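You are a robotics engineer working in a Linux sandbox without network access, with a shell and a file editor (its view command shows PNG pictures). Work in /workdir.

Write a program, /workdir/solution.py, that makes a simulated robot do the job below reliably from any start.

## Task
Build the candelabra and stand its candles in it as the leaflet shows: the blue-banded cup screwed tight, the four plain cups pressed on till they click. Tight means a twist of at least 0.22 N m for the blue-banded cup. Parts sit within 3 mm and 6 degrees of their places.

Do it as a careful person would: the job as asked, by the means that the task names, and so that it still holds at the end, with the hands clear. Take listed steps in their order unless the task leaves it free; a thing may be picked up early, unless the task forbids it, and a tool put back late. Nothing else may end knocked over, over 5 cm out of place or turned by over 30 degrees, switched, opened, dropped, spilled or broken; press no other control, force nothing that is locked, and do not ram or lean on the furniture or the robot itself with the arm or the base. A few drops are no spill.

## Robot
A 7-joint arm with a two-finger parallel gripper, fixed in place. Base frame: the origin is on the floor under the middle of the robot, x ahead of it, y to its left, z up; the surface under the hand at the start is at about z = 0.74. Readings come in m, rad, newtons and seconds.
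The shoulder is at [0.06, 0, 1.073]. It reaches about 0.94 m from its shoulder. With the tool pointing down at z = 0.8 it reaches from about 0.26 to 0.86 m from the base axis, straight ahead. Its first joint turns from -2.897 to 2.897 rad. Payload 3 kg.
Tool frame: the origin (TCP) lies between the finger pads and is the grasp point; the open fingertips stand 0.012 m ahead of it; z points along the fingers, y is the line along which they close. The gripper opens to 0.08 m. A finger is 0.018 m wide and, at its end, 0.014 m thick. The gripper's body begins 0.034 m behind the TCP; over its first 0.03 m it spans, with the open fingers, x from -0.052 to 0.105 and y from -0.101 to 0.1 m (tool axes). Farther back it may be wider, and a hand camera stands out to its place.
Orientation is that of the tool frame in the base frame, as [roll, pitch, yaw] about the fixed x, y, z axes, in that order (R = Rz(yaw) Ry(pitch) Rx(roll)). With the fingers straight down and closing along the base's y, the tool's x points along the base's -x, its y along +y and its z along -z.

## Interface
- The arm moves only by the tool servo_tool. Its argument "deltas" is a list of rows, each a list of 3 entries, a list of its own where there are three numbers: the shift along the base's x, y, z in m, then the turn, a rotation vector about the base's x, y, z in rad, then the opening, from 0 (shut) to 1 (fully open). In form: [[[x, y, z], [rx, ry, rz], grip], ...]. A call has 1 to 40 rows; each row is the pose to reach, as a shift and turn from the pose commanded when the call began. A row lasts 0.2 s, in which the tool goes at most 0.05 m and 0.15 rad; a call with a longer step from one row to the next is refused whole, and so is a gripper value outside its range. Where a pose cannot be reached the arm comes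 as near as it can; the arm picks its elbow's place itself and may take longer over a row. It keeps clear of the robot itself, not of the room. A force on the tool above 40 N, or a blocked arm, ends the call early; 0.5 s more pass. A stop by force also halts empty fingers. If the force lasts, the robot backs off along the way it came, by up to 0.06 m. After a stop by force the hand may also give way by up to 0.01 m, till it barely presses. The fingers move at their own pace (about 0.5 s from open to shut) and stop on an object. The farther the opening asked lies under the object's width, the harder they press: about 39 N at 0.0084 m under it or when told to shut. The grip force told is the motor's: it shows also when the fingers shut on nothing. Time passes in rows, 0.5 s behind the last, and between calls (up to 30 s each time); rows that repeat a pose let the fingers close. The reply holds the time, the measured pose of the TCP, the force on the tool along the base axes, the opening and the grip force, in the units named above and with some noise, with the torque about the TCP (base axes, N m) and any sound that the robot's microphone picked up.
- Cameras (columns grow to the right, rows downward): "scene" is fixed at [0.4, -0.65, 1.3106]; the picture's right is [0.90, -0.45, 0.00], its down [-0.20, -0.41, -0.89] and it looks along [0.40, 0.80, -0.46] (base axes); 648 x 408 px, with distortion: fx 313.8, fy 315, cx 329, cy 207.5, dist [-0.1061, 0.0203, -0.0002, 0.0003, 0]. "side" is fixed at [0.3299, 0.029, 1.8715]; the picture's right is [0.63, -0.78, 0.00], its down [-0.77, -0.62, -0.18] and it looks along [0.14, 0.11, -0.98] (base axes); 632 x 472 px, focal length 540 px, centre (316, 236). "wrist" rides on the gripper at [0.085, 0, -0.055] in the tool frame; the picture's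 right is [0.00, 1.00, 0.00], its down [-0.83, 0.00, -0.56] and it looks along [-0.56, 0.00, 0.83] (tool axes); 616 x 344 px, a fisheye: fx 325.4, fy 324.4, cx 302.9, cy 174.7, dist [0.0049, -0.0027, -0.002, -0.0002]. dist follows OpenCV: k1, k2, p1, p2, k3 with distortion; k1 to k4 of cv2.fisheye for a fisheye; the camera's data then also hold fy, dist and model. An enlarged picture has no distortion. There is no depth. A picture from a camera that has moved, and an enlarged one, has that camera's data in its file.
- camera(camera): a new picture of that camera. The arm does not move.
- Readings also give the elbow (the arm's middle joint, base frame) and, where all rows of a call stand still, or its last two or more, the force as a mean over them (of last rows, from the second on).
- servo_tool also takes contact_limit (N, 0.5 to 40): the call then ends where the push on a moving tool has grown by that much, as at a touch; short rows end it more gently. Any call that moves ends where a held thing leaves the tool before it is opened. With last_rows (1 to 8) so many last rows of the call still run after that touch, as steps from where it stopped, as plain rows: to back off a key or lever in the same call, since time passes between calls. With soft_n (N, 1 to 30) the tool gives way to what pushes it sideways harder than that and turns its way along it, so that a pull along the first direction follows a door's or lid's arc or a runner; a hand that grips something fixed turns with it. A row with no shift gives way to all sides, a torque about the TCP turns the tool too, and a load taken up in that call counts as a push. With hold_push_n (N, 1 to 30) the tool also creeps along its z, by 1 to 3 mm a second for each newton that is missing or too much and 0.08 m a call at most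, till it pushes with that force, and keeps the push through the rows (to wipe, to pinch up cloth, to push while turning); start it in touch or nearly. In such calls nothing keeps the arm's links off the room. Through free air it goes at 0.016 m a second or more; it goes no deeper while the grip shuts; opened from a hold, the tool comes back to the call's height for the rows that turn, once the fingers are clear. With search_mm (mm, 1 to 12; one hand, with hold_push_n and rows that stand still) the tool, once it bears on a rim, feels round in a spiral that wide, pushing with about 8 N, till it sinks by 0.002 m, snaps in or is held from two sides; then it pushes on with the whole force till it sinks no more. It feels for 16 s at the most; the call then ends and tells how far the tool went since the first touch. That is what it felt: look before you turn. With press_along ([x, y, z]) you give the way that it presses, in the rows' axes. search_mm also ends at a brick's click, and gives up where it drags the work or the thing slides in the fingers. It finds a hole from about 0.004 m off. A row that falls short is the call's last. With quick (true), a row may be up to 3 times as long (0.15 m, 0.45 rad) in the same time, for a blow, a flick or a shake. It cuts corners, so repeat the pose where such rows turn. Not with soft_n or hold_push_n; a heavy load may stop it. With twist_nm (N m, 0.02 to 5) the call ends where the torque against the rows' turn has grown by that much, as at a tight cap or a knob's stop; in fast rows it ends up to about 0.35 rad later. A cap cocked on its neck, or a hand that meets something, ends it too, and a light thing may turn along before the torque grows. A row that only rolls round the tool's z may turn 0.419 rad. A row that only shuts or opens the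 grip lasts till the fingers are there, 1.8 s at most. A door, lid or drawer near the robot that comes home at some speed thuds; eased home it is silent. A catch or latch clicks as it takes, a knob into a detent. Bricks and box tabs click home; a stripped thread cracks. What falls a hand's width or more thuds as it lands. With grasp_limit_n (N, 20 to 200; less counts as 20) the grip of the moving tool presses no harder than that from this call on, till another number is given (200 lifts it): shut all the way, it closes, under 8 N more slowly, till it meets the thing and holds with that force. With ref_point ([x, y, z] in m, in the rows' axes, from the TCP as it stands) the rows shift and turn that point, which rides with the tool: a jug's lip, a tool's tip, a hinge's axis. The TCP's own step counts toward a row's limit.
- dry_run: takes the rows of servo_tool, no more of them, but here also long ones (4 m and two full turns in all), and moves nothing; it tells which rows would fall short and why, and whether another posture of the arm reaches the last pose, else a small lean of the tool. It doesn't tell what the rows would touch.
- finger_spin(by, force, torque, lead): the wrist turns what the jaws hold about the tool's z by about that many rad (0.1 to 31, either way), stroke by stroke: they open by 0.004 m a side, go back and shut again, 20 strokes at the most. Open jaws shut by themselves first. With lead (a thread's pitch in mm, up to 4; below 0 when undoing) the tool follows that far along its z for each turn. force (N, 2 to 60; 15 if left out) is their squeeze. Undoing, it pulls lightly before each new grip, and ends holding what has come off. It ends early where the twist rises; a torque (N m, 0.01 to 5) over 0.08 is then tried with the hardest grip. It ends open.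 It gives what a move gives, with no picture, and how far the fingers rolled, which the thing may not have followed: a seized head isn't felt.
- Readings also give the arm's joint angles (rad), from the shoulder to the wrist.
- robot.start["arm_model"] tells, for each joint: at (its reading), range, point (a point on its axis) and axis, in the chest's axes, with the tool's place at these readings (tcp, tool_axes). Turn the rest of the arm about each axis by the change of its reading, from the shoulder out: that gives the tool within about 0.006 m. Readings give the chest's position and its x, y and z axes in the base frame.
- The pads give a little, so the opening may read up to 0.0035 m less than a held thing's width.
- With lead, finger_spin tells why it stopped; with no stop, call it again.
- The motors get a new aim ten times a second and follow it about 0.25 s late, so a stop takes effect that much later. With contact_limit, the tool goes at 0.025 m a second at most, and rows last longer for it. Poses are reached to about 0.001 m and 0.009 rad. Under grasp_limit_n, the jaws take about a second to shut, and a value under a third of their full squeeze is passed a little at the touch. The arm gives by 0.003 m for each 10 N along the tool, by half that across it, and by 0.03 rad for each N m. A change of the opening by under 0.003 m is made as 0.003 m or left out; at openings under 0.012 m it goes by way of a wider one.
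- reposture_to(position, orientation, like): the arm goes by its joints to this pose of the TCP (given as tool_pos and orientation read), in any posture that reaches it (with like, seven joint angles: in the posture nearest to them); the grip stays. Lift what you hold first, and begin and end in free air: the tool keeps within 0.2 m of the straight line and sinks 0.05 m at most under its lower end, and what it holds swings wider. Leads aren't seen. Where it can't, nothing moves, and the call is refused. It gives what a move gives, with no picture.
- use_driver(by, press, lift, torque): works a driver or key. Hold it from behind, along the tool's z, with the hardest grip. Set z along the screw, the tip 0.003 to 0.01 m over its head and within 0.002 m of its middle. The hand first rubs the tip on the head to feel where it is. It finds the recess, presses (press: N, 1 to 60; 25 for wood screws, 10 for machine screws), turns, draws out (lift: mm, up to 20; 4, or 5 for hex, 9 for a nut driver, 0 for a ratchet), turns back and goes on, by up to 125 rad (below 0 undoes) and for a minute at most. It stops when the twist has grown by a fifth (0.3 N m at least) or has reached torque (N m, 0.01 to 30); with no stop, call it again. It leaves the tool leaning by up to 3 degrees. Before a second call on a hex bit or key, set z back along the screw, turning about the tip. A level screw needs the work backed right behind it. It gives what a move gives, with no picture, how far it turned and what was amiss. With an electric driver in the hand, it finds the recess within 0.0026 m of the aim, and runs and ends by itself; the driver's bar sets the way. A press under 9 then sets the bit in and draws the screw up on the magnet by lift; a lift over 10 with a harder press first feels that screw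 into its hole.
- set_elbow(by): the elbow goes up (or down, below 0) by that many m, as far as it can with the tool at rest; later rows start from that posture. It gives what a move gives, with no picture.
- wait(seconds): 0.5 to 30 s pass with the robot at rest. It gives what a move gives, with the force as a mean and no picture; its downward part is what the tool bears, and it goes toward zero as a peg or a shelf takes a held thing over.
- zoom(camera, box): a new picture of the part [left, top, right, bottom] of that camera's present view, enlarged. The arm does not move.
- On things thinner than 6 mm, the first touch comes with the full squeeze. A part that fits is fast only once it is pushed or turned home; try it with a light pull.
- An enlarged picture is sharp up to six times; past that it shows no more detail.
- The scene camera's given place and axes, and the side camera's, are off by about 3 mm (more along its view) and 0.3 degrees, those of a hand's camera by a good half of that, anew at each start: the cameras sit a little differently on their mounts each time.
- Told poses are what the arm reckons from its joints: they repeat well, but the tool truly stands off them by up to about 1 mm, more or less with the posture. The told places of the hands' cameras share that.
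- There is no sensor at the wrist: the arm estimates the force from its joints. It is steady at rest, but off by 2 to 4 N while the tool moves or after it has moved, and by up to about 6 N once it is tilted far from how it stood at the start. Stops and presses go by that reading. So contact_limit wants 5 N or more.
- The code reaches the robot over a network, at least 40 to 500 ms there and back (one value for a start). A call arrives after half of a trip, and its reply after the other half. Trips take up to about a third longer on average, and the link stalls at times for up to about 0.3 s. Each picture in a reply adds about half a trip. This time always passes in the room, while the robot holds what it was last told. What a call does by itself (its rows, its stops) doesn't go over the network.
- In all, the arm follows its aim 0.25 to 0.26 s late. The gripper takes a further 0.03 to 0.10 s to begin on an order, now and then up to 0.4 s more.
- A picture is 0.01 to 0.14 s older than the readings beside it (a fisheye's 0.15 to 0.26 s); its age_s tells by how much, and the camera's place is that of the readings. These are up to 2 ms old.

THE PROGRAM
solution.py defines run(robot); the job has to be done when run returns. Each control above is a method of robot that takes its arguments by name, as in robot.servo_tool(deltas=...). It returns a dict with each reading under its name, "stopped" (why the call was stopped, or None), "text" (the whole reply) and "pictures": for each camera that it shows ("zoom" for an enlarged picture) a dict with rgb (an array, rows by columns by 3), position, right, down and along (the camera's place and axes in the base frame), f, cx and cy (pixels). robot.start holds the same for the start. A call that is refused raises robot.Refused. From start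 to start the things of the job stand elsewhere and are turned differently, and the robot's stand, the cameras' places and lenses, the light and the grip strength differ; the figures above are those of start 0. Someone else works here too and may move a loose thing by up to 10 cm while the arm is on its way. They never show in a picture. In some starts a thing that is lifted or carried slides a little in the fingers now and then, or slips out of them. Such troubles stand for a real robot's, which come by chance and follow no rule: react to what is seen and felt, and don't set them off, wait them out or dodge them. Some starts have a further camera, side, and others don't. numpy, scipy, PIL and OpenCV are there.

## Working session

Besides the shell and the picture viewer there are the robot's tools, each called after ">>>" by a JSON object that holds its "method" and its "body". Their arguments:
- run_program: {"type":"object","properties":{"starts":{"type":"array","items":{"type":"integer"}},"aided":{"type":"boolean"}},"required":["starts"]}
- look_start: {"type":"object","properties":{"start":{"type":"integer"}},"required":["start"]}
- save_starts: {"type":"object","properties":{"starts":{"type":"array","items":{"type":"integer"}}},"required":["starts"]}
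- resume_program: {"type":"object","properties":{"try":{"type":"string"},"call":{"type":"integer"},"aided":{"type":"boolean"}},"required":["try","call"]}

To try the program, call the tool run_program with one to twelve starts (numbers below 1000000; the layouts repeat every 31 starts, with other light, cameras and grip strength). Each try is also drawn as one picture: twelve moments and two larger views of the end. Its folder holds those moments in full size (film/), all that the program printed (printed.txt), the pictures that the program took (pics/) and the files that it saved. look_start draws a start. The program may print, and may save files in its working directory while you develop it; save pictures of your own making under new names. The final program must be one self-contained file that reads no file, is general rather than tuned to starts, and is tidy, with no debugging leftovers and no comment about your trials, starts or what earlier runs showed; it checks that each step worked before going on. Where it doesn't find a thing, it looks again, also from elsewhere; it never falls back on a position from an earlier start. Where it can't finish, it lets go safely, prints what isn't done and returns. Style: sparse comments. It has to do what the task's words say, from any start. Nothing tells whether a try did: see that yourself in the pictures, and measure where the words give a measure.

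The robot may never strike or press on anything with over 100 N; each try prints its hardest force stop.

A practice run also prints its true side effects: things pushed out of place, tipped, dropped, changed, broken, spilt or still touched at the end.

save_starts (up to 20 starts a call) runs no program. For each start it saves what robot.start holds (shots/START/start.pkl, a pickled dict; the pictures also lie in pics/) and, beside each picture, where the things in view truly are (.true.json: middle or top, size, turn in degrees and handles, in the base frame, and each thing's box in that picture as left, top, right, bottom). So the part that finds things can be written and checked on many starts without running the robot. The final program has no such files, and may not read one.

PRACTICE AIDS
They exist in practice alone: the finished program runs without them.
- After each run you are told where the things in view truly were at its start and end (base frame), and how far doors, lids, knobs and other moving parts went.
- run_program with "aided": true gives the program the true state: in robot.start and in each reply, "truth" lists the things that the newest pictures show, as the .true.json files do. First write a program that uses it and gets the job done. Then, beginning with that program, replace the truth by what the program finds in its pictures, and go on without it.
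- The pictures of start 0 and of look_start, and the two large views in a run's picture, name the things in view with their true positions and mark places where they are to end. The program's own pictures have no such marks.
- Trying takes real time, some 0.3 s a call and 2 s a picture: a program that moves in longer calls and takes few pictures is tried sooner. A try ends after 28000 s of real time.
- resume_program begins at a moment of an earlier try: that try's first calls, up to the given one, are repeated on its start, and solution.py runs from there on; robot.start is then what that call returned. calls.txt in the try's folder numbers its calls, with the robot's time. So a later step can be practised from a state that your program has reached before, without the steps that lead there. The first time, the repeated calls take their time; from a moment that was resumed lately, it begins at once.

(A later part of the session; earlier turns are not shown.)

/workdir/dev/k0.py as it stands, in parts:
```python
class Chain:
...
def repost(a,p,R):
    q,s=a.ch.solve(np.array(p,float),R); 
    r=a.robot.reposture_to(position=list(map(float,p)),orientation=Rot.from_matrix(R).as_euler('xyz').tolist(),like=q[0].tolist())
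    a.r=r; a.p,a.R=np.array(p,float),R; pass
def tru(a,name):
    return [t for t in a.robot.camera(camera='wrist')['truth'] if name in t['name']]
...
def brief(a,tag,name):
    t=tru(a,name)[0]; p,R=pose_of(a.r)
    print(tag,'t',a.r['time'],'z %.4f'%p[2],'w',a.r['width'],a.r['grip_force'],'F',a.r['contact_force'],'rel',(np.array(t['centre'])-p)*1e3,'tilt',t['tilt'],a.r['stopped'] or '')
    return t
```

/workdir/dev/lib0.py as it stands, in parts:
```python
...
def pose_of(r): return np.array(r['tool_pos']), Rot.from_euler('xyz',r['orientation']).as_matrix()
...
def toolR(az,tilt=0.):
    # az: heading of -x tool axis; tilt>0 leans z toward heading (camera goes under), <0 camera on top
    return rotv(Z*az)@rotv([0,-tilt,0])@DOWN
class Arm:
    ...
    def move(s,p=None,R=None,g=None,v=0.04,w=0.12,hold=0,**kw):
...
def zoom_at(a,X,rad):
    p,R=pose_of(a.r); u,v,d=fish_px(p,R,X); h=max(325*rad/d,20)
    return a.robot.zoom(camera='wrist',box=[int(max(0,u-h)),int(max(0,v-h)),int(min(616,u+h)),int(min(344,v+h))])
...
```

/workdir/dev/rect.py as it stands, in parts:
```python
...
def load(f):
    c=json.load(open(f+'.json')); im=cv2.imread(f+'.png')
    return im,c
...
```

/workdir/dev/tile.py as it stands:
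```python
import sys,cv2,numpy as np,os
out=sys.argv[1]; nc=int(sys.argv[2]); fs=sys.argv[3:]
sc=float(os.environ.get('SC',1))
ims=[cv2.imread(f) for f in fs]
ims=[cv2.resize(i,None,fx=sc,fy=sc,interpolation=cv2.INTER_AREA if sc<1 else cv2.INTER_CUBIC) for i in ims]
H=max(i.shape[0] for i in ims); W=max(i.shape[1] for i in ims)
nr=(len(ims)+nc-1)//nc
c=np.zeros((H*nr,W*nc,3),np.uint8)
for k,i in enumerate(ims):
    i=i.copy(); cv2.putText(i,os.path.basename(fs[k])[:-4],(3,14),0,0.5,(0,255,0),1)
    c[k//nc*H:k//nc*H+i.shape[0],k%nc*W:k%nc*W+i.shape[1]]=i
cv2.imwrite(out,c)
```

View /workdir/dev/t.png

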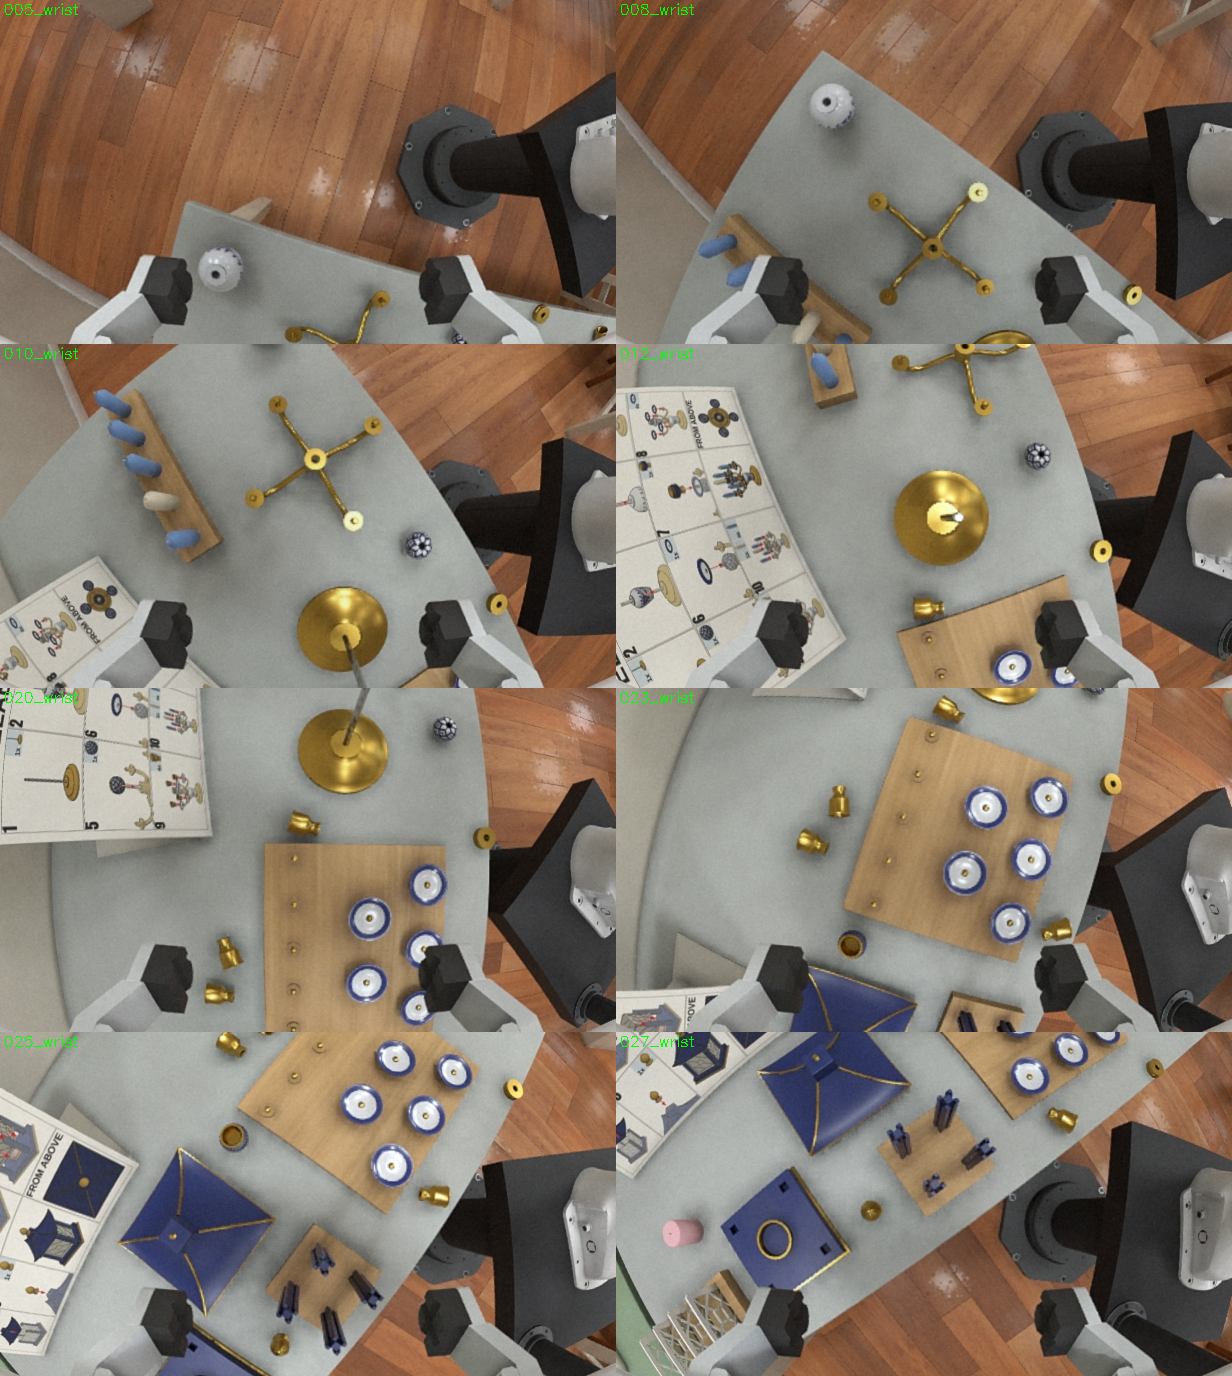

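```bash
cd /workdir; F=""; for s in 1 2 3 5 6 9 12; do F="$F $(ls runs/009_start$s/pics/*_wrist.png | tail -8 | sed -n '3p;6p')"; done; SC=0.8 python dev/tile.py dev/t.png 4 $F; python dev/tile.py dev/t2.png 3 $(ls runs/009_start0/pics/*zoom.png runs/009_start5/pics/*zoom.png)
```

```text
(no output)
```

View /workdir/dev/t.png

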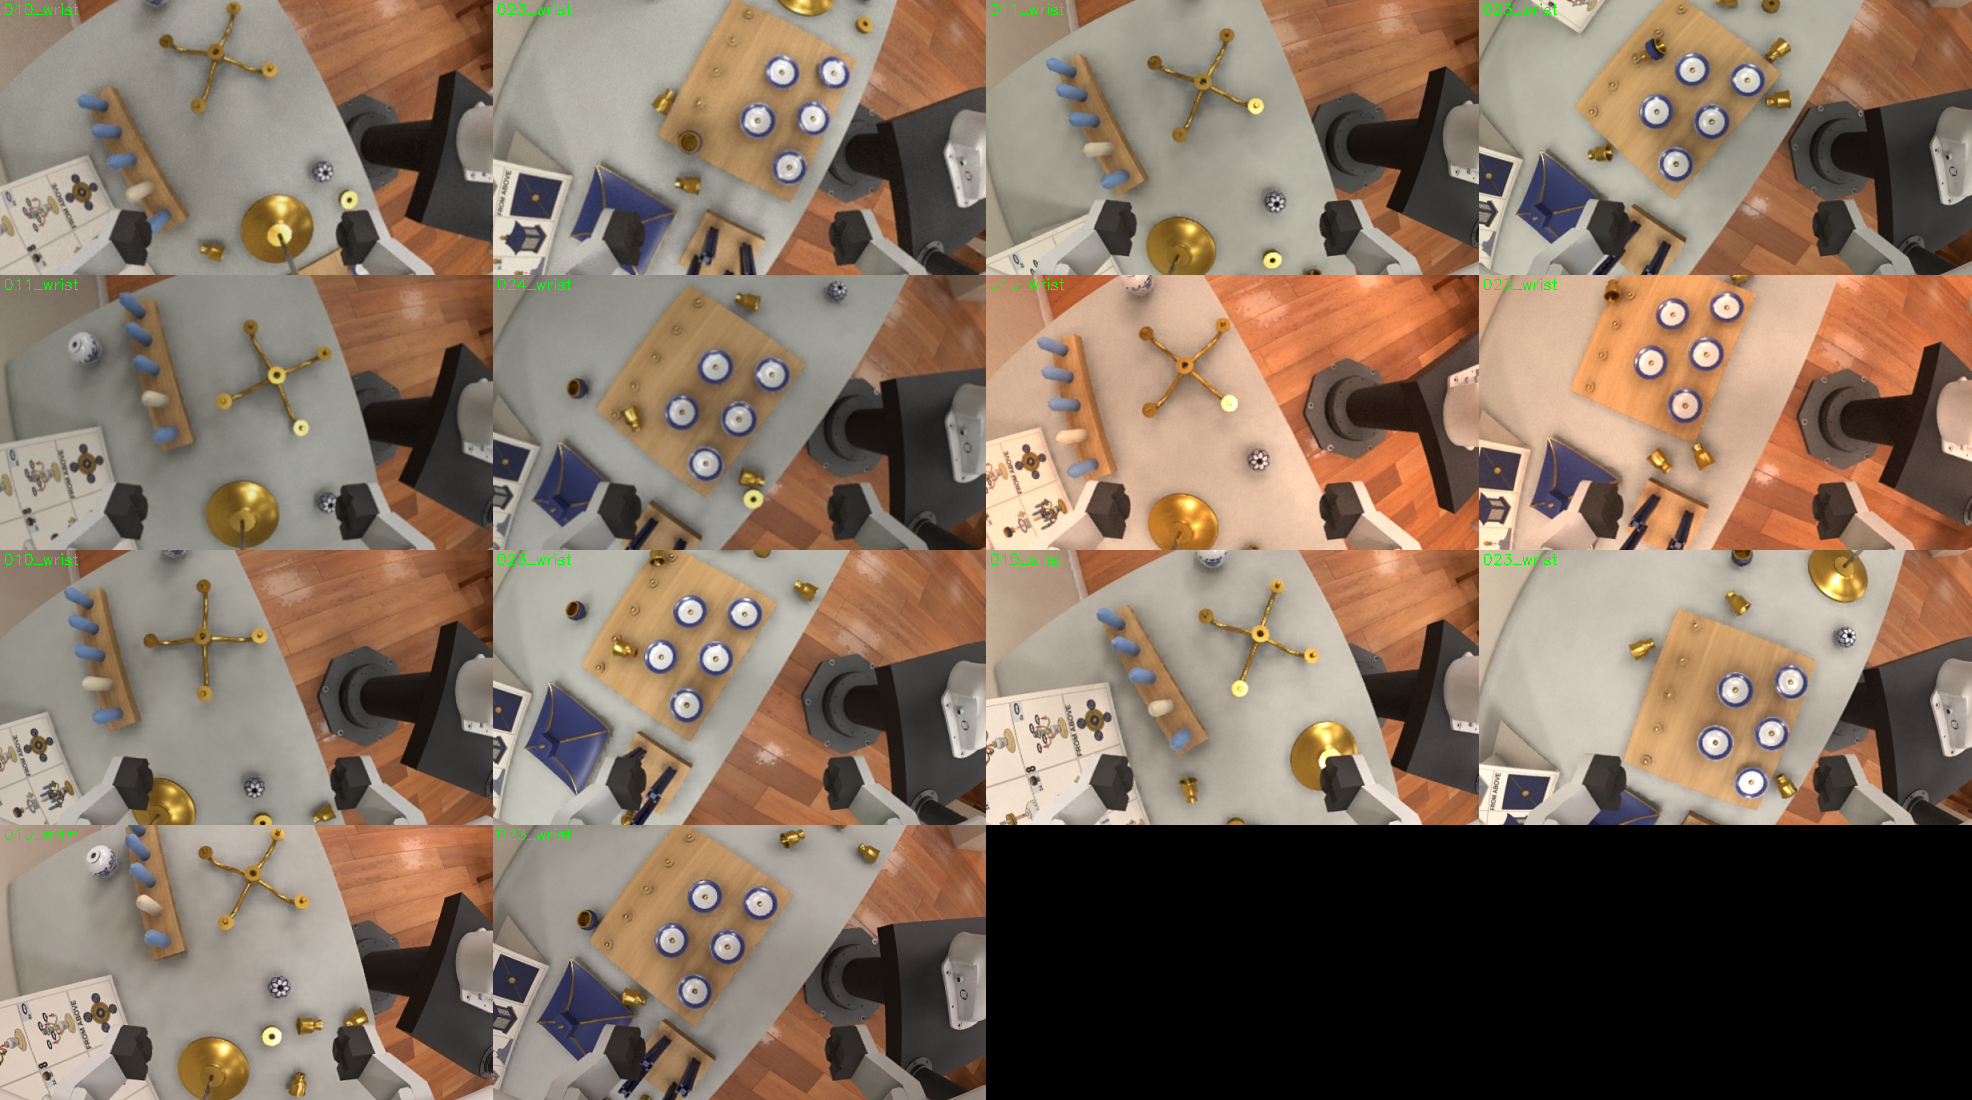

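View /workdir/dev/t2.png

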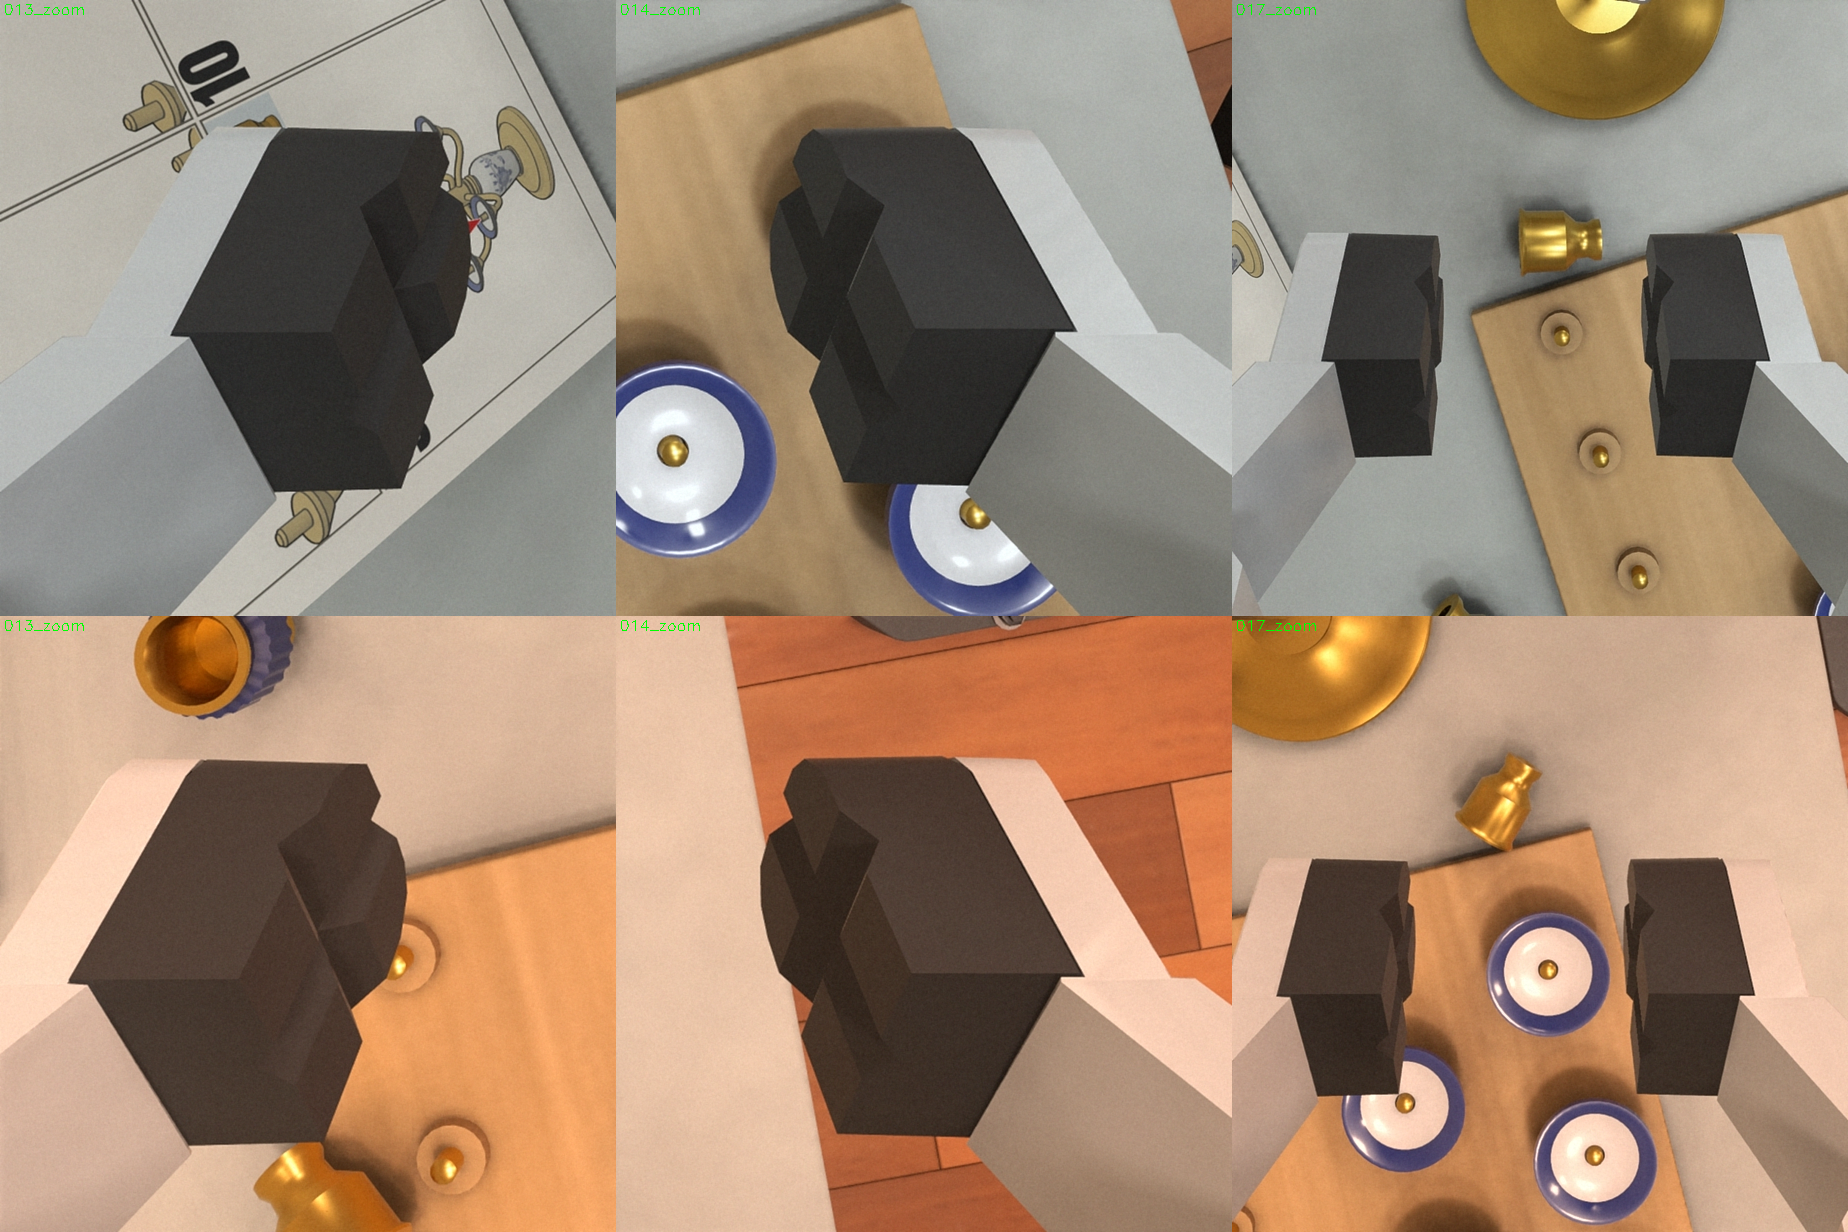

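```bash
cd /workdir; cat > dev/padcal.py <<'E'
import json,cv2,numpy as np,glob,pickle,re
from scipy.spatial.transform import Rotation as Rot
np.set_printoptions(precision=2,suppress=True,linewidth=170)
def corner(f,side):
    im=cv2.imread(f).astype('f4'); c=json.load(open(f[:-4]+'.json'))
    g=cv2.GaussianBlur(im.max(2),(0,0),0.7); m=(g<95).astype('u1')
    m=cv2.morphologyEx(m,cv2.MORPH_OPEN,np.ones((2,2)))
    n,l,s,ce=cv2.connectedComponentsWithStats(m)
    ks=[k for k in range(1,n) if s[k,4]>6000]
    k=(min if side<0 else max)(ks,key=lambda k:ce[k,0]) if c['f']<1000 else max(ks,key=lambda k:s[k,4])
    ys,xs=np.nonzero(l==k); y0,y1=np.percentile(ys,[35,75]); ok=(ys>y0)&(ys<y1); xs,ys=xs[ok],ys[ok]
    i=np.argmax(side*xs+0.3*ys); return np.array([(xs[i]+.5-c['cx'])/c['f'],(ys[i]+.5-c['cy'])/c['f']]),c,(xs[i],ys[i])
for s in (0,1,2,3,5,6,9,12):
    fs=sorted(glob.glob(f'runs/009_start{s}/pics/*zoom.png'))
    w=[float(x) for x in re.findall(r'W ([\d.]+)',open(f'runs/009_start{s}/printed.txt').read())]
    L,c,pl=corner(fs[0],-1); R,_,pr=corner(fs[1],1); l,_,_=corner(fs[2],-1); r,_,_=corner(fs[2],1)
    depth=(w[0]-w[1])*1e3/((R[0]-L[0])-(r[0]-l[0])); 
    d2=100/(R[0]-L[0])
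    st=pickle.load(open(f'shots/{s}/start.pkl','rb')); p=np.array(st['tool_pos']); T=Rot.from_euler('xyz',st['orientation']).as_matrix(); cw=st['pictures']['wrist']
    pos=T.T@(np.array(cw['position'])-p)*1e3; A=T.T@np.array([cw['right'],cw['down'],cw['along']]).T
    N=np.array([[0,1,0],[-0.827,0,-0.562],[-0.562,0,0.827]]).T
    mid=np.array([(L[0]+R[0])/2,(L[1]+R[1])/2,1])*d2
    print(s,pl,pr,'depth %.1f %.1f'%(depth,d2),'cam',mid,'told',pos,Rot.from_matrix(N.T@A).as_rotvec()*1e3,'->told',pos+A@mid,'nom',np.array([85,0,-55])+N@mid,cw['f'],cw['cx'],cw['cy'])
E
python dev/padcal.py
```

```text
0 (np.int64(173), np.int64(336)) (np.int64(460), np.int64(331)) depth 83.5 84.8 cam [ 1.36 35.73 84.77] told [ 84.41   0.73 -53.73] [-2.53  0.29  0.1 ] ->told [ 7.09  2.12 -3.9 ] nom [ 7.81  1.36 -4.98] 325.4 302.9 174.7
1 (np.int64(144), np.int64(377)) (np.int64(479), np.int64(374)) depth 81.0 82.4 cam [ 1.05 37.18 82.4 ] told [ 84.3   -0.78 -53.8 ] [0.06 0.44 1.51] ->told [ 7.24  0.24 -6.54] nom [ 7.94  1.05 -7.75] 325.4 302.9 174.7
2 (np.int64(142), np.int64(304)) (np.int64(447), np.int64(299)) depth 82.5 83.9 cam [ 0.05 33.46 83.88] told [ 85.5   -0.86 -53.6 ] [-2.69 -1.42  1.04] ->told [10.55 -0.97 -3.23] nom [10.19  0.05 -4.44] 325.4 302.9 174.7
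3 (np.int64(104), np.int64(371)) (np.int64(477), np.int64(367)) depth 79.4 80.6 cam [-0.17 36.01 80.63] told [ 85.    -1.32 -53.6 ] [ 0.78 -0.42 -1.09] ->told [ 9.94 -1.48 -7.1 ] nom [ 9.91 -0.17 -8.56] 325.4 302.9 174.7
5 (np.int64(71), np.int64(366)) (np.int64(467), np.int64(360)) depth 78.4 79.6 cam [-1.37 35.21 79.6 ] told [ 85.6    1.13 -53.6 ] [-0.44  0.71 -1.97] ->told [11.72 -0.11 -7.59] nom [11.14 -1.37 -8.96] 325.4 302.9 174.7
6 (np.int64(174), np.int64(341)) (np.int64(412), np.int64(331)) depth 104.0 87.4 cam [-0.06 36.97 87.35] told [ 86.31  -0.42 -53.53] [ 1.08  0.2  -0.47] ->told [ 6.69 -0.45 -1.98] nom [ 5.33 -0.06 -3.54] 325.4 302.9 174.7
9 (np.int64(104), np.int64(342)) (np.int64(464), np.int64(341)) depth 79.7 81.2 cam [-0.54 34.7  81.24] told [ 85.99   0.96 -53.87] [-1.47  0.96  1.27] ->told [11.56  0.45 -6.3 ] nom [10.65 -0.54 -7.32] 325.4 302.9 174.7
12 (np.int64(163), np.int64(298)) (np.int64(433), np.int64(294)) depth 84.2 85.7 cam [ 0.25 33.83 85.65] told [ 86.4    0.03 -53.9 ] [ 0.64 -1.53  1.52] ->told [10.31  0.1  -2.03] nom [ 8.88  0.25 -3.18] 325.4 302.9 174.7
```

```bash
cd /workdir
cat > dev/exp.py <<'E'
T=0.74
PAD=0.003
def C(t): return np.array(t['centre'])
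def shot(a,X,rad,tag=''):
    r=zoom_at(a,X,rad); c=r['pictures']['zoom']; p,R=pose_of(r)
    if tag: print(tag,'mount',R.T@(np.array(c['position'])-p)*1e3,'tp',p)
def go(a,p,R,h=1.1):
    a.move([a.p[0],a.p[1],h],v=0.03); repost(a,[p[0],p[1],h],R); a.move(p,R,v=0.03,hold=2)
def thread(a,name,hgrip,hcentre,az,tilt,zend,rod,width,az2=None):
    t=tru(a,name)[0]; c=C(t); R=toolR(az,tilt)
    g=np.array([c[0],c[1],T+hgrip])-R[:,2]*PAD
    go(a,g+Z*0.06,R); a.move(g=width,hold=2); shot(a,c,0.04,'pre')
    a.move(g,v=0.015,hold=2); a.move(g=0,hold=1); a.move(g+Z*0.03,v=0.005,hold=2); brief(a,'lift',name)
    shot(a,c+Z*0.03,0.04)
    R=toolR(az if az2 is None else az2,tilt)
    top=np.array([rod[0],rod[1],T+0.189+hgrip])-R[:,2]*PAD
    go(a,top+Z*0.012,R); t=brief(a,'above',name); shot(a,[rod[0],rod[1],T+0.189+0.012+hcentre],0.05,'ab')
    d=np.array(rod[:2])-C(t)[:2]; print('corr',d*1e3)
    top[:2]+=d; a.move(top+Z*0.004,hold=2)
    a.move(top-Z*0.012,v=0.004,hold=2,contact_limit=8); brief(a,'in',name)
    e=top.copy(); e[2]=T+zend-R[2,2]*PAD
    a.move(e,v=0.005,hold=2,contact_limit=8); brief(a,'down',name); a.robot.camera(camera='wrist')
    a.move(g=width,hold=2); print(a.r['text'].split('elbow')[1][-200:]); a.move(top+Z*0.03,v=0.015,hold=1); brief(a,'left',name); st(a,'foot')
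    shot(a,[rod[0],rod[1],T+0.15],0.06)
def run(robot):
    a=Arm(robot); a.ch=Chain(robot.start)
    rod=C(tru(a,'foot')[0])
    robot.zoom(camera='wrist',box=[120,235,220,335]); robot.zoom(camera='wrist',box=[390,235,490,335])
    thread(a,'stem',0.046,0.035,np.radians(-16+180),np.radians(-39),0.099,rod,1,np.radians(27+90))
    thread(a,'collar',0.015,0.007,np.radians(37+90),np.radians(-39),0.1115,rod,0.7,np.radians(27+90))
    t=tru(a,'branch')[0]; 
    thread(a,'branch',0.039,0.025,np.radians(t['yaw']+45),0,0.155,rod,0.6,np.radians(27))
    thread(a,'ball',0.018,0.016,np.radians(15),0,0.1585,rod,0.7,np.radians(27))
E
cat dev/lib0.py dev/k0.py dev/exp.py > solution.py
```

```text
(no output)
```

>>> {"method": "run_program", "body": {"starts": [0], "aided": true}}

```text
start 0: the program crashed; ended at 12 s after 9 calls; force stops 0; side effects: none; picture: runs/010_start0/film.png
truly, at the start (base frame, m): candelabra foot middle [0.506, 0.229, 0.834], turned 52.0 degrees; china stem middle [0.679, -0.179, 0.775], turned -27.0 degrees; brass collar middle [0.274, 0.164, 0.747], turned -10.0 degrees; four-armed branch middle [0.582, 0.012, 0.765], turned -48.0 degrees; china ball middle [0.428, 0.095, 0.756], turned 6.0 degrees; drip pan middle [0.175, 0.404, 0.765], turned -45.0 degrees; blue taper candle middle [0.793, 0.054, 0.796], turned -48.0 degrees; drip pan middle [0.237, 0.343, 0.765], turned -45.0 degrees; blue taper candle middle [0.828, 0.014, 0.796], turned -48.0 degrees; drip pan middle [0.298, 0.281, 0.765], turned -45.0 degrees; blue taper candle middle [0.863, -0.025, 0.796], turned -48.0 degrees; drip pan middle [0.261, 0.429, 0.765], turned -45.0 degrees; blue taper candle middle [0.722, 0.133, 0.796], turned -48.0 degrees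; drip pan middle [0.323, 0.367, 0.765], turned -45.0 degrees; cream taper candle middle [0.757, 0.093, 0.796], turned -48.0 degrees; plain brass cup middle [0.383, 0.588, 0.754], turned 131.0 degrees
truly, at the end (base frame, m): candelabra foot middle [0.506, 0.229, 0.834], turned 52.0 degrees; china stem middle [0.728, -0.122, 0.775], turned -26.0 degrees; brass collar middle [0.274, 0.164, 0.747], turned -10.0 degrees; four-armed branch middle [0.582, 0.012, 0.765], turned -48.0 degrees; china ball middle [0.428, 0.095, 0.756], turned 6.0 degrees; drip pan middle [0.175, 0.404, 0.765], turned -45.0 degrees; blue taper candle middle [0.793, 0.054, 0.796], turned -48.0 degrees; drip pan middle [0.237, 0.343, 0.765], turned -45.0 degrees; blue taper candle middle [0.828, 0.014, 0.796], turned -48.0 degrees; drip pan middle [0.298, 0.281, 0.765], turned -45.0 degrees; blue taper candle middle [0.863, -0.025, 0.796], turned -48.0 degrees; drip pan middle [0.261, 0.429, 0.765], turned -45.0 degrees; blue taper candle middle [0.722, 0.133, 0.796], turned -48.0 degrees; drip pan middle [0.323, 0.367, 0.765], turned -45.0 degrees; cream taper candle middle [0.757, 0.093, 0.796], turned -48.0 degrees; plain brass cup middle [0.383, 0.588, 0.754], turned 131.0 degrees
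Traceback (most recent call last):
  File "solution.py", line 131, in run
    thread(a,'stem',0.046,0.035,np.radians(-16+180),np.radians(-39),0.099,rod,1,np.radians(27+90))
    ~~~~~~^^^^^^^^^^^^^^^^^^^^^^^^^^^^^^^^^^^^^^^^^^^^^^^^^^^^^^^^^^^^^^^^^^^^^^^^^^^^^^^^^^^^^^^^
  File "solution.py", line 114, in thread
    go(a,g+Z*0.06,R); a.move(g=width,hold=2); shot(a,c,0.04,'pre')
                                              ~~~~^^^^^^^^^^^^^^^^
  File "solution.py", line 107, in shot
    r=zoom_at(a,X,rad); c=r['pictures']['zoom']; p,R=pose_of(r)
                                                     ~~~~~~~^^^
  File "solution.py", line 9, in pose_of
    def pose_of(r): return np.array(r['tool_pos']), Rot.from_euler('xyz',r['orientation']).as_matrix()
                                    ~^^^^^^^^^^^^
KeyError: 'tool_pos'
```

```bash
cd /workdir; python - <<'E'
s=open('dev/exp.py').read()
s=s.replace("c=r['pictures']['zoom']; p,R=pose_of(r)","c=r['pictures']['zoom']; p,R=pose_of(a.r)")
s=s.replace("""    t=tru(a,name)[0]; c=C(t); R=toolR(az,tilt)
    g=np.array([c[0],c[1],T+hgrip])-R[:,2]*PAD
    go(a,g+Z*0.06,R); a.move(g=width,hold=2); shot(a,c,0.04,'pre')
""","""    R=toolR(az,tilt); c=C(tru(a,name)[0])
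    while True:
        g=np.array([c[0],c[1],T+hgrip])-R[:,2]*PAD
        go(a,g+Z*0.06,R); a.move(g=width,hold=2); c2=C(tru(a,name)[0])
        if np.linalg.norm(c2-c)<0.002: break
        c=c2; print('moved')
    shot(a,c,0.04,'pre')
""")
open('dev/exp.py','w').write(s)
E
cat dev/lib0.py dev/k0.py dev/exp.py > solution.py
```

```text
(no output)
```

>>> {"method": "run_program", "body": {"starts": [0], "aided": true}}

```text
start 0: the program ran to its end; ended at 145 s after 116 calls; force stops 0; side effects: none; picture: runs/011_start0/film.png
truly, at the start (base frame, m): candelabra foot middle [0.506, 0.229, 0.834], turned 52.0 degrees; china stem middle [0.679, -0.179, 0.775], turned -27.0 degrees; brass collar middle [0.274, 0.164, 0.747], turned -10.0 degrees; four-armed branch middle [0.582, 0.012, 0.765], turned -48.0 degrees; china ball middle [0.428, 0.095, 0.756], turned 6.0 degrees; drip pan middle [0.175, 0.404, 0.765], turned -45.0 degrees; blue taper candle middle [0.793, 0.054, 0.796], turned -48.0 degrees; drip pan middle [0.237, 0.343, 0.765], turned -45.0 degrees; blue taper candle middle [0.828, 0.014, 0.796], turned -48.0 degrees; drip pan middle [0.298, 0.281, 0.765], turned -45.0 degrees; blue taper candle middle [0.863, -0.025, 0.796], turned -48.0 degrees; drip pan middle [0.261, 0.429, 0.765], turned -45.0 degrees; blue taper candle middle [0.722, 0.133, 0.796], turned -48.0 degrees; drip pan middle [0.323, 0.367, 0.765], turned -45.0 degrees; cream taper candle middle [0.757, 0.093, 0.796], turned -48.0 degrees; plain brass cup middle [0.383, 0.588, 0.754], turned 131.0 degrees
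truly, at the end (base frame, m): candelabra foot middle [0.506, 0.229, 0.834], turned 52.0 degrees; china stem middle [0.506, 0.229, 0.803], turned -74.0 degrees; brass collar middle [0.506, 0.229, 0.845], turned -20.0 degrees; four-armed branch middle [0.506, 0.229, 0.861], turned -18.0 degrees; china ball middle [0.507, 0.229, 0.898], turned 17.0 degrees; drip pan middle [0.175, 0.404, 0.765], turned -45.0 degrees; blue taper candle middle [0.793, 0.054, 0.796], turned -48.0 degrees; drip pan middle [0.237, 0.343, 0.765], turned -45.0 degrees; blue taper candle middle [0.828, 0.014, 0.796], turned -48.0 degrees; drip pan middle [0.298, 0.281, 0.765], turned -45.0 degrees; blue taper candle middle [0.863, -0.025, 0.796], turned -48.0 degrees; drip pan middle [0.261, 0.429, 0.765], turned -45.0 degrees; blue taper candle middle [0.722, 0.133, 0.796], turned -48.0 degrees; drip pan middle [0.323, 0.367, 0.765], turned -45.0 degrees; cream taper candle middle [0.757, 0.093, 0.796], turned -48.0 degrees; plain brass cup middle [0.383, 0.588, 0.754], turned 131.0 degrees
r', [0.506, 0.229, 0.834], 0, 52.0)]
pre mount [ 84.0839  -1.2934 -54.319 ] tp [0.2725 0.165  0.8172]
lift t 57.3 z 0.7873 w 0.0313 39.0 F [-0.9, -0.4, -3.5] rel [  1.   -1.5 -10.3] tilt 0 
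above t 64.9 z 0.9586 w 0.0313 38.7 F [-1.0, 0.8, -1.6] rel [ 1.5 -1.8 -9.6] tilt 0 
ab mount [ 84.1038  -0.9972 -54.1757] tp [0.5055 0.2308 0.9586]
corr [-1.  0.]
in t 68.7 z 0.9340 w 0.0313 38.8 F [-1.7, -0.6, -1.5] rel [  1.1  -1.3 -10. ] tilt 0 
down t 73.3 z 0.8551 w 0.0313 38.8 F [1.1, -0.3, 0.5] rel [  1.6  -1.7 -10.1] tilt 0 
: [0.204, 0.113, 1.3428]
joints allow a turn about the tool's z of: [2.793, -2.967]
chest position: [0.0002, -0.0001, 1.073]
chest axes: [[1.0, 0.0, 0.0], [0.0, 1.0, 0.0], [0.0, 0.0, 1.0]]
left t 78.0 z 0.9760 w 0.0561 0.1 F [-0.5, -0.2, -0.8] rel [   2.1   -2.  -131. ] tilt 0 
   TRUTH [('candelabr', [0.506, 0.229, 0.834], 0, 52.0)]
pre mount [ 84.2732   1.1232 -53.732 ] tp [0.5817 0.0122 0.8421]
lift t 93.6 z 0.8118 w 0.0257 38.9 F [-0.3, 1.3, -4.1] rel [  0.5   0.6 -17.8] tilt 0 
above t 100.3 z 0.9825 w 0.0257 38.7 F [0.9, 0.2, -6.0] rel [  0.3   0.3 -17.5] tilt 0 
ab mount [ 83.8773   0.599  -54.0675] tp [0.5057 0.2287 0.9825]
corr [0. 0.]
in t 104.1 z 0.9591 w 0.0257 39.2 F [1.7, -0.3, -4.7] rel [  0.7   0.  -17.1] tilt 0 
down t 108.0 z 0.8983 w 0.0257 38.9 F [2.0, -1.5, -3.8] rel [ -0.1   0.1 -17.3] tilt 1 
: [0.1729, 0.0562, 1.374]
joints allow a turn about the tool's z of: [2.094, -3.665]
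chest position: [0.0002, -0.0001, 1.073]
chest axes: [[1.0, 0.0, 0.0], [0.0, 1.0, 0.0], [0.0, 0.0, 1.0]]
left t 112.2 z 1.0013 w 0.0477 0.1 F [2.5, -0.7, -2.2] rel [   0.3    0.1 -140.3] tilt 0 
   TRUTH [('candelabr', [0.506, 0.229, 0.834], 0, 52.0)]
pre mount [ 83.8912   0.7607 -53.6031] tp [0.4281 0.0952 0.8215]
lift t 126.6 z 0.7906 w 0.0357 38.4 F [1.0, 0.0, -2.8] rel [ 0.9  0.2 -4.6] tilt 0 
above t 133.5 z 0.9622 w 0.0357 39.4 F [0.8, 0.9, -4.4] rel [ 0.4  0.  -5.2] tilt 0 
ab mount [ 83.8802   0.0935 -54.0678] tp [0.5056 0.229  0.9622]
corr [0. 0.]
in t 137.3 z 0.9380 w 0.0357 38.7 F [2.8, 0.0, -3.7] rel [ 0.2  0.2 -5. ] tilt 0 
down t 140.2 z 0.9029 w 0.0357 39.2 F [0.1, 0.0, 1.4] rel [ 0.7  0.  -4.9] tilt 0 
: [0.1721, 0.055, 1.3751]
joints allow a turn about the tool's z of: [2.094, -3.665]
chest position: [0.0002, -0.0001, 1.073]
chest axes: [[1.0, 0.0, 0.0], [0.0, 1.0, 0.0], [0.0, 0.0, 1.0]]
left t 144.2 z 0.9803 w 0.0558 0.1 F [2.3, -0.6, -2.1] rel [  1.4   0.4 -82.3] tilt 0 
   TRUTH [('candelabr', [0.506, 0.229, 0.834], 0, 52.0)]
```

```bash
cd /workdir; cat runs/011_start0/printed.txt | cut -c1-230 | head -30
```

```text
pre mount [ 84.5873  -1.0639 -53.5601] tp [ 0.6771 -0.1783  0.8487]
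lift t 17.8 z 0.8184 w 0.0521 38.2 F [1.2, 1.6, -2.1] rel [  1.4  -0.2 -13.4] tilt 0 
above t 26.7 z 0.9893 w 0.0521 38.8 F [0.5, 0.5, -3.2] rel [  0.8  -0.8 -13.3] tilt 0 
ab mount [ 83.7152  -1.0976 -54.1924] tp [0.5052 0.2308 0.9893]
corr [ 0. -1.]
in t 30.5 z 0.9651 w 0.0521 38.9 F [-0.6, 0.5, -2.8] rel [  1.   -0.5 -13.1] tilt 0 
down t 36.8 z 0.8409 w 0.0521 38.8 F [1.0, 0.1, -1.8] rel [  0.9  -0.9 -13.9] tilt 0 
: [0.2219, 0.1039, 1.3369]
joints allow a turn about the tool's z of: [2.793, -2.967]
chest position: [0.0002, -0.0001, 1.073]
chest axes: [[1.0, 0.0, 0.0], [0.0, 1.0, 0.0], [0.0, 0.0, 1.0]]
left t 42.0 z 1.0071 w 0.08 0.0 F [-1.0, -2.6, -2.0] rel [   0.8   -0.7 -204.1] tilt 0 
   TRUTH [('candelabr', [0.506, 0.229, 0.834], 0, 52.0)]
pre mount [ 84.0839  -1.2934 -54.319 ] tp [0.2725 0.165  0.8172]
lift t 57.3 z 0.7873 w 0.0313 39.0 F [-0.9, -0.4, -3.5] rel [  1.   -1.5 -10.3] tilt 0 
above t 64.9 z 0.9586 w 0.0313 38.7 F [-1.0, 0.8, -1.6] rel [ 1.5 -1.8 -9.6] tilt 0 
ab mount [ 84.1038  -0.9972 -54.1757] tp [0.5055 0.2308 0.9586]
corr [-1.  0.]
in t 68.7 z 0.9340 w 0.0313 38.8 F [-1.7, -0.6, -1.5] rel [  1.1  -1.3 -10. ] tilt 0 
down t 73.3 z 0.8551 w 0.0313 38.8 F [1.1, -0.3, 0.5] rel [  1.6  -1.7 -10.1] tilt 0 
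: [0.204, 0.113, 1.3428]
joints allow a turn about the tool's z of: [2.793, -2.967]
chest position: [0.0002, -0.0001, 1.073]
chest axes: [[1.0, 0.0, 0.0], [0.0, 1.0, 0.0], [0.0, 0.0, 1.0]]
left t 78.0 z 0.9760 w 0.0561 0.1 F [-0.5, -0.2, -0.8] rel [   2.1   -2.  -131. ] tilt 0 
   TRUTH [('candelabr', [0.506, 0.229, 0.834], 0, 52.0)]
pre mount [ 84.2732   1.1232 -53.732 ] tp [0.5817 0.0122 0.8421]
lift t 93.6 z 0.8118 w 0.0257 38.9 F [-0.3, 1.3, -4.1] rel [  0.5   0.6 -17.8] tilt 0 
above t 100.3 z 0.9825 w 0.0257 38.7 F [0.9, 0.2, -6.0] rel [  0.3   0.3 -17.5] tilt 0 
ab mount [ 83.8773   0.599  -54.0675] tp [0.5057 0.2287 0.9825]
```

```bash
cd /workdir
ls runs/011_start0/pics/*zoom.png | tail -16 | tr '\n' ' '; SC=0.62 python dev/tile.py dev/t.png 4 $(ls runs/011_start0/pics/*zoom.png | tail -16)
```

```text
runs/011_start0/pics/011_zoom.png runs/011_start0/pics/017_zoom.png runs/011_start0/pics/024_zoom.png runs/011_start0/pics/037_zoom.png runs/011_start0/pics/045_zoom.png runs/011_start0/pics/051_zoom.png runs/011_start0/pics/057_zoom.png runs/011_start0/pics/070_zoom.png runs/011_start0/pics/080_zoom.png runs/011_start0/pics/086_zoom.png runs/011_start0/pics/092_zoom.png runs/011_start0/pics/105_zoom.png runs/011_start0/pics/114_zoom.png runs/011_start0/pics/119_zoom.png runs/011_start0/pics/125_zoom.png runs/011_start0/pics/138_zoom.png 
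```

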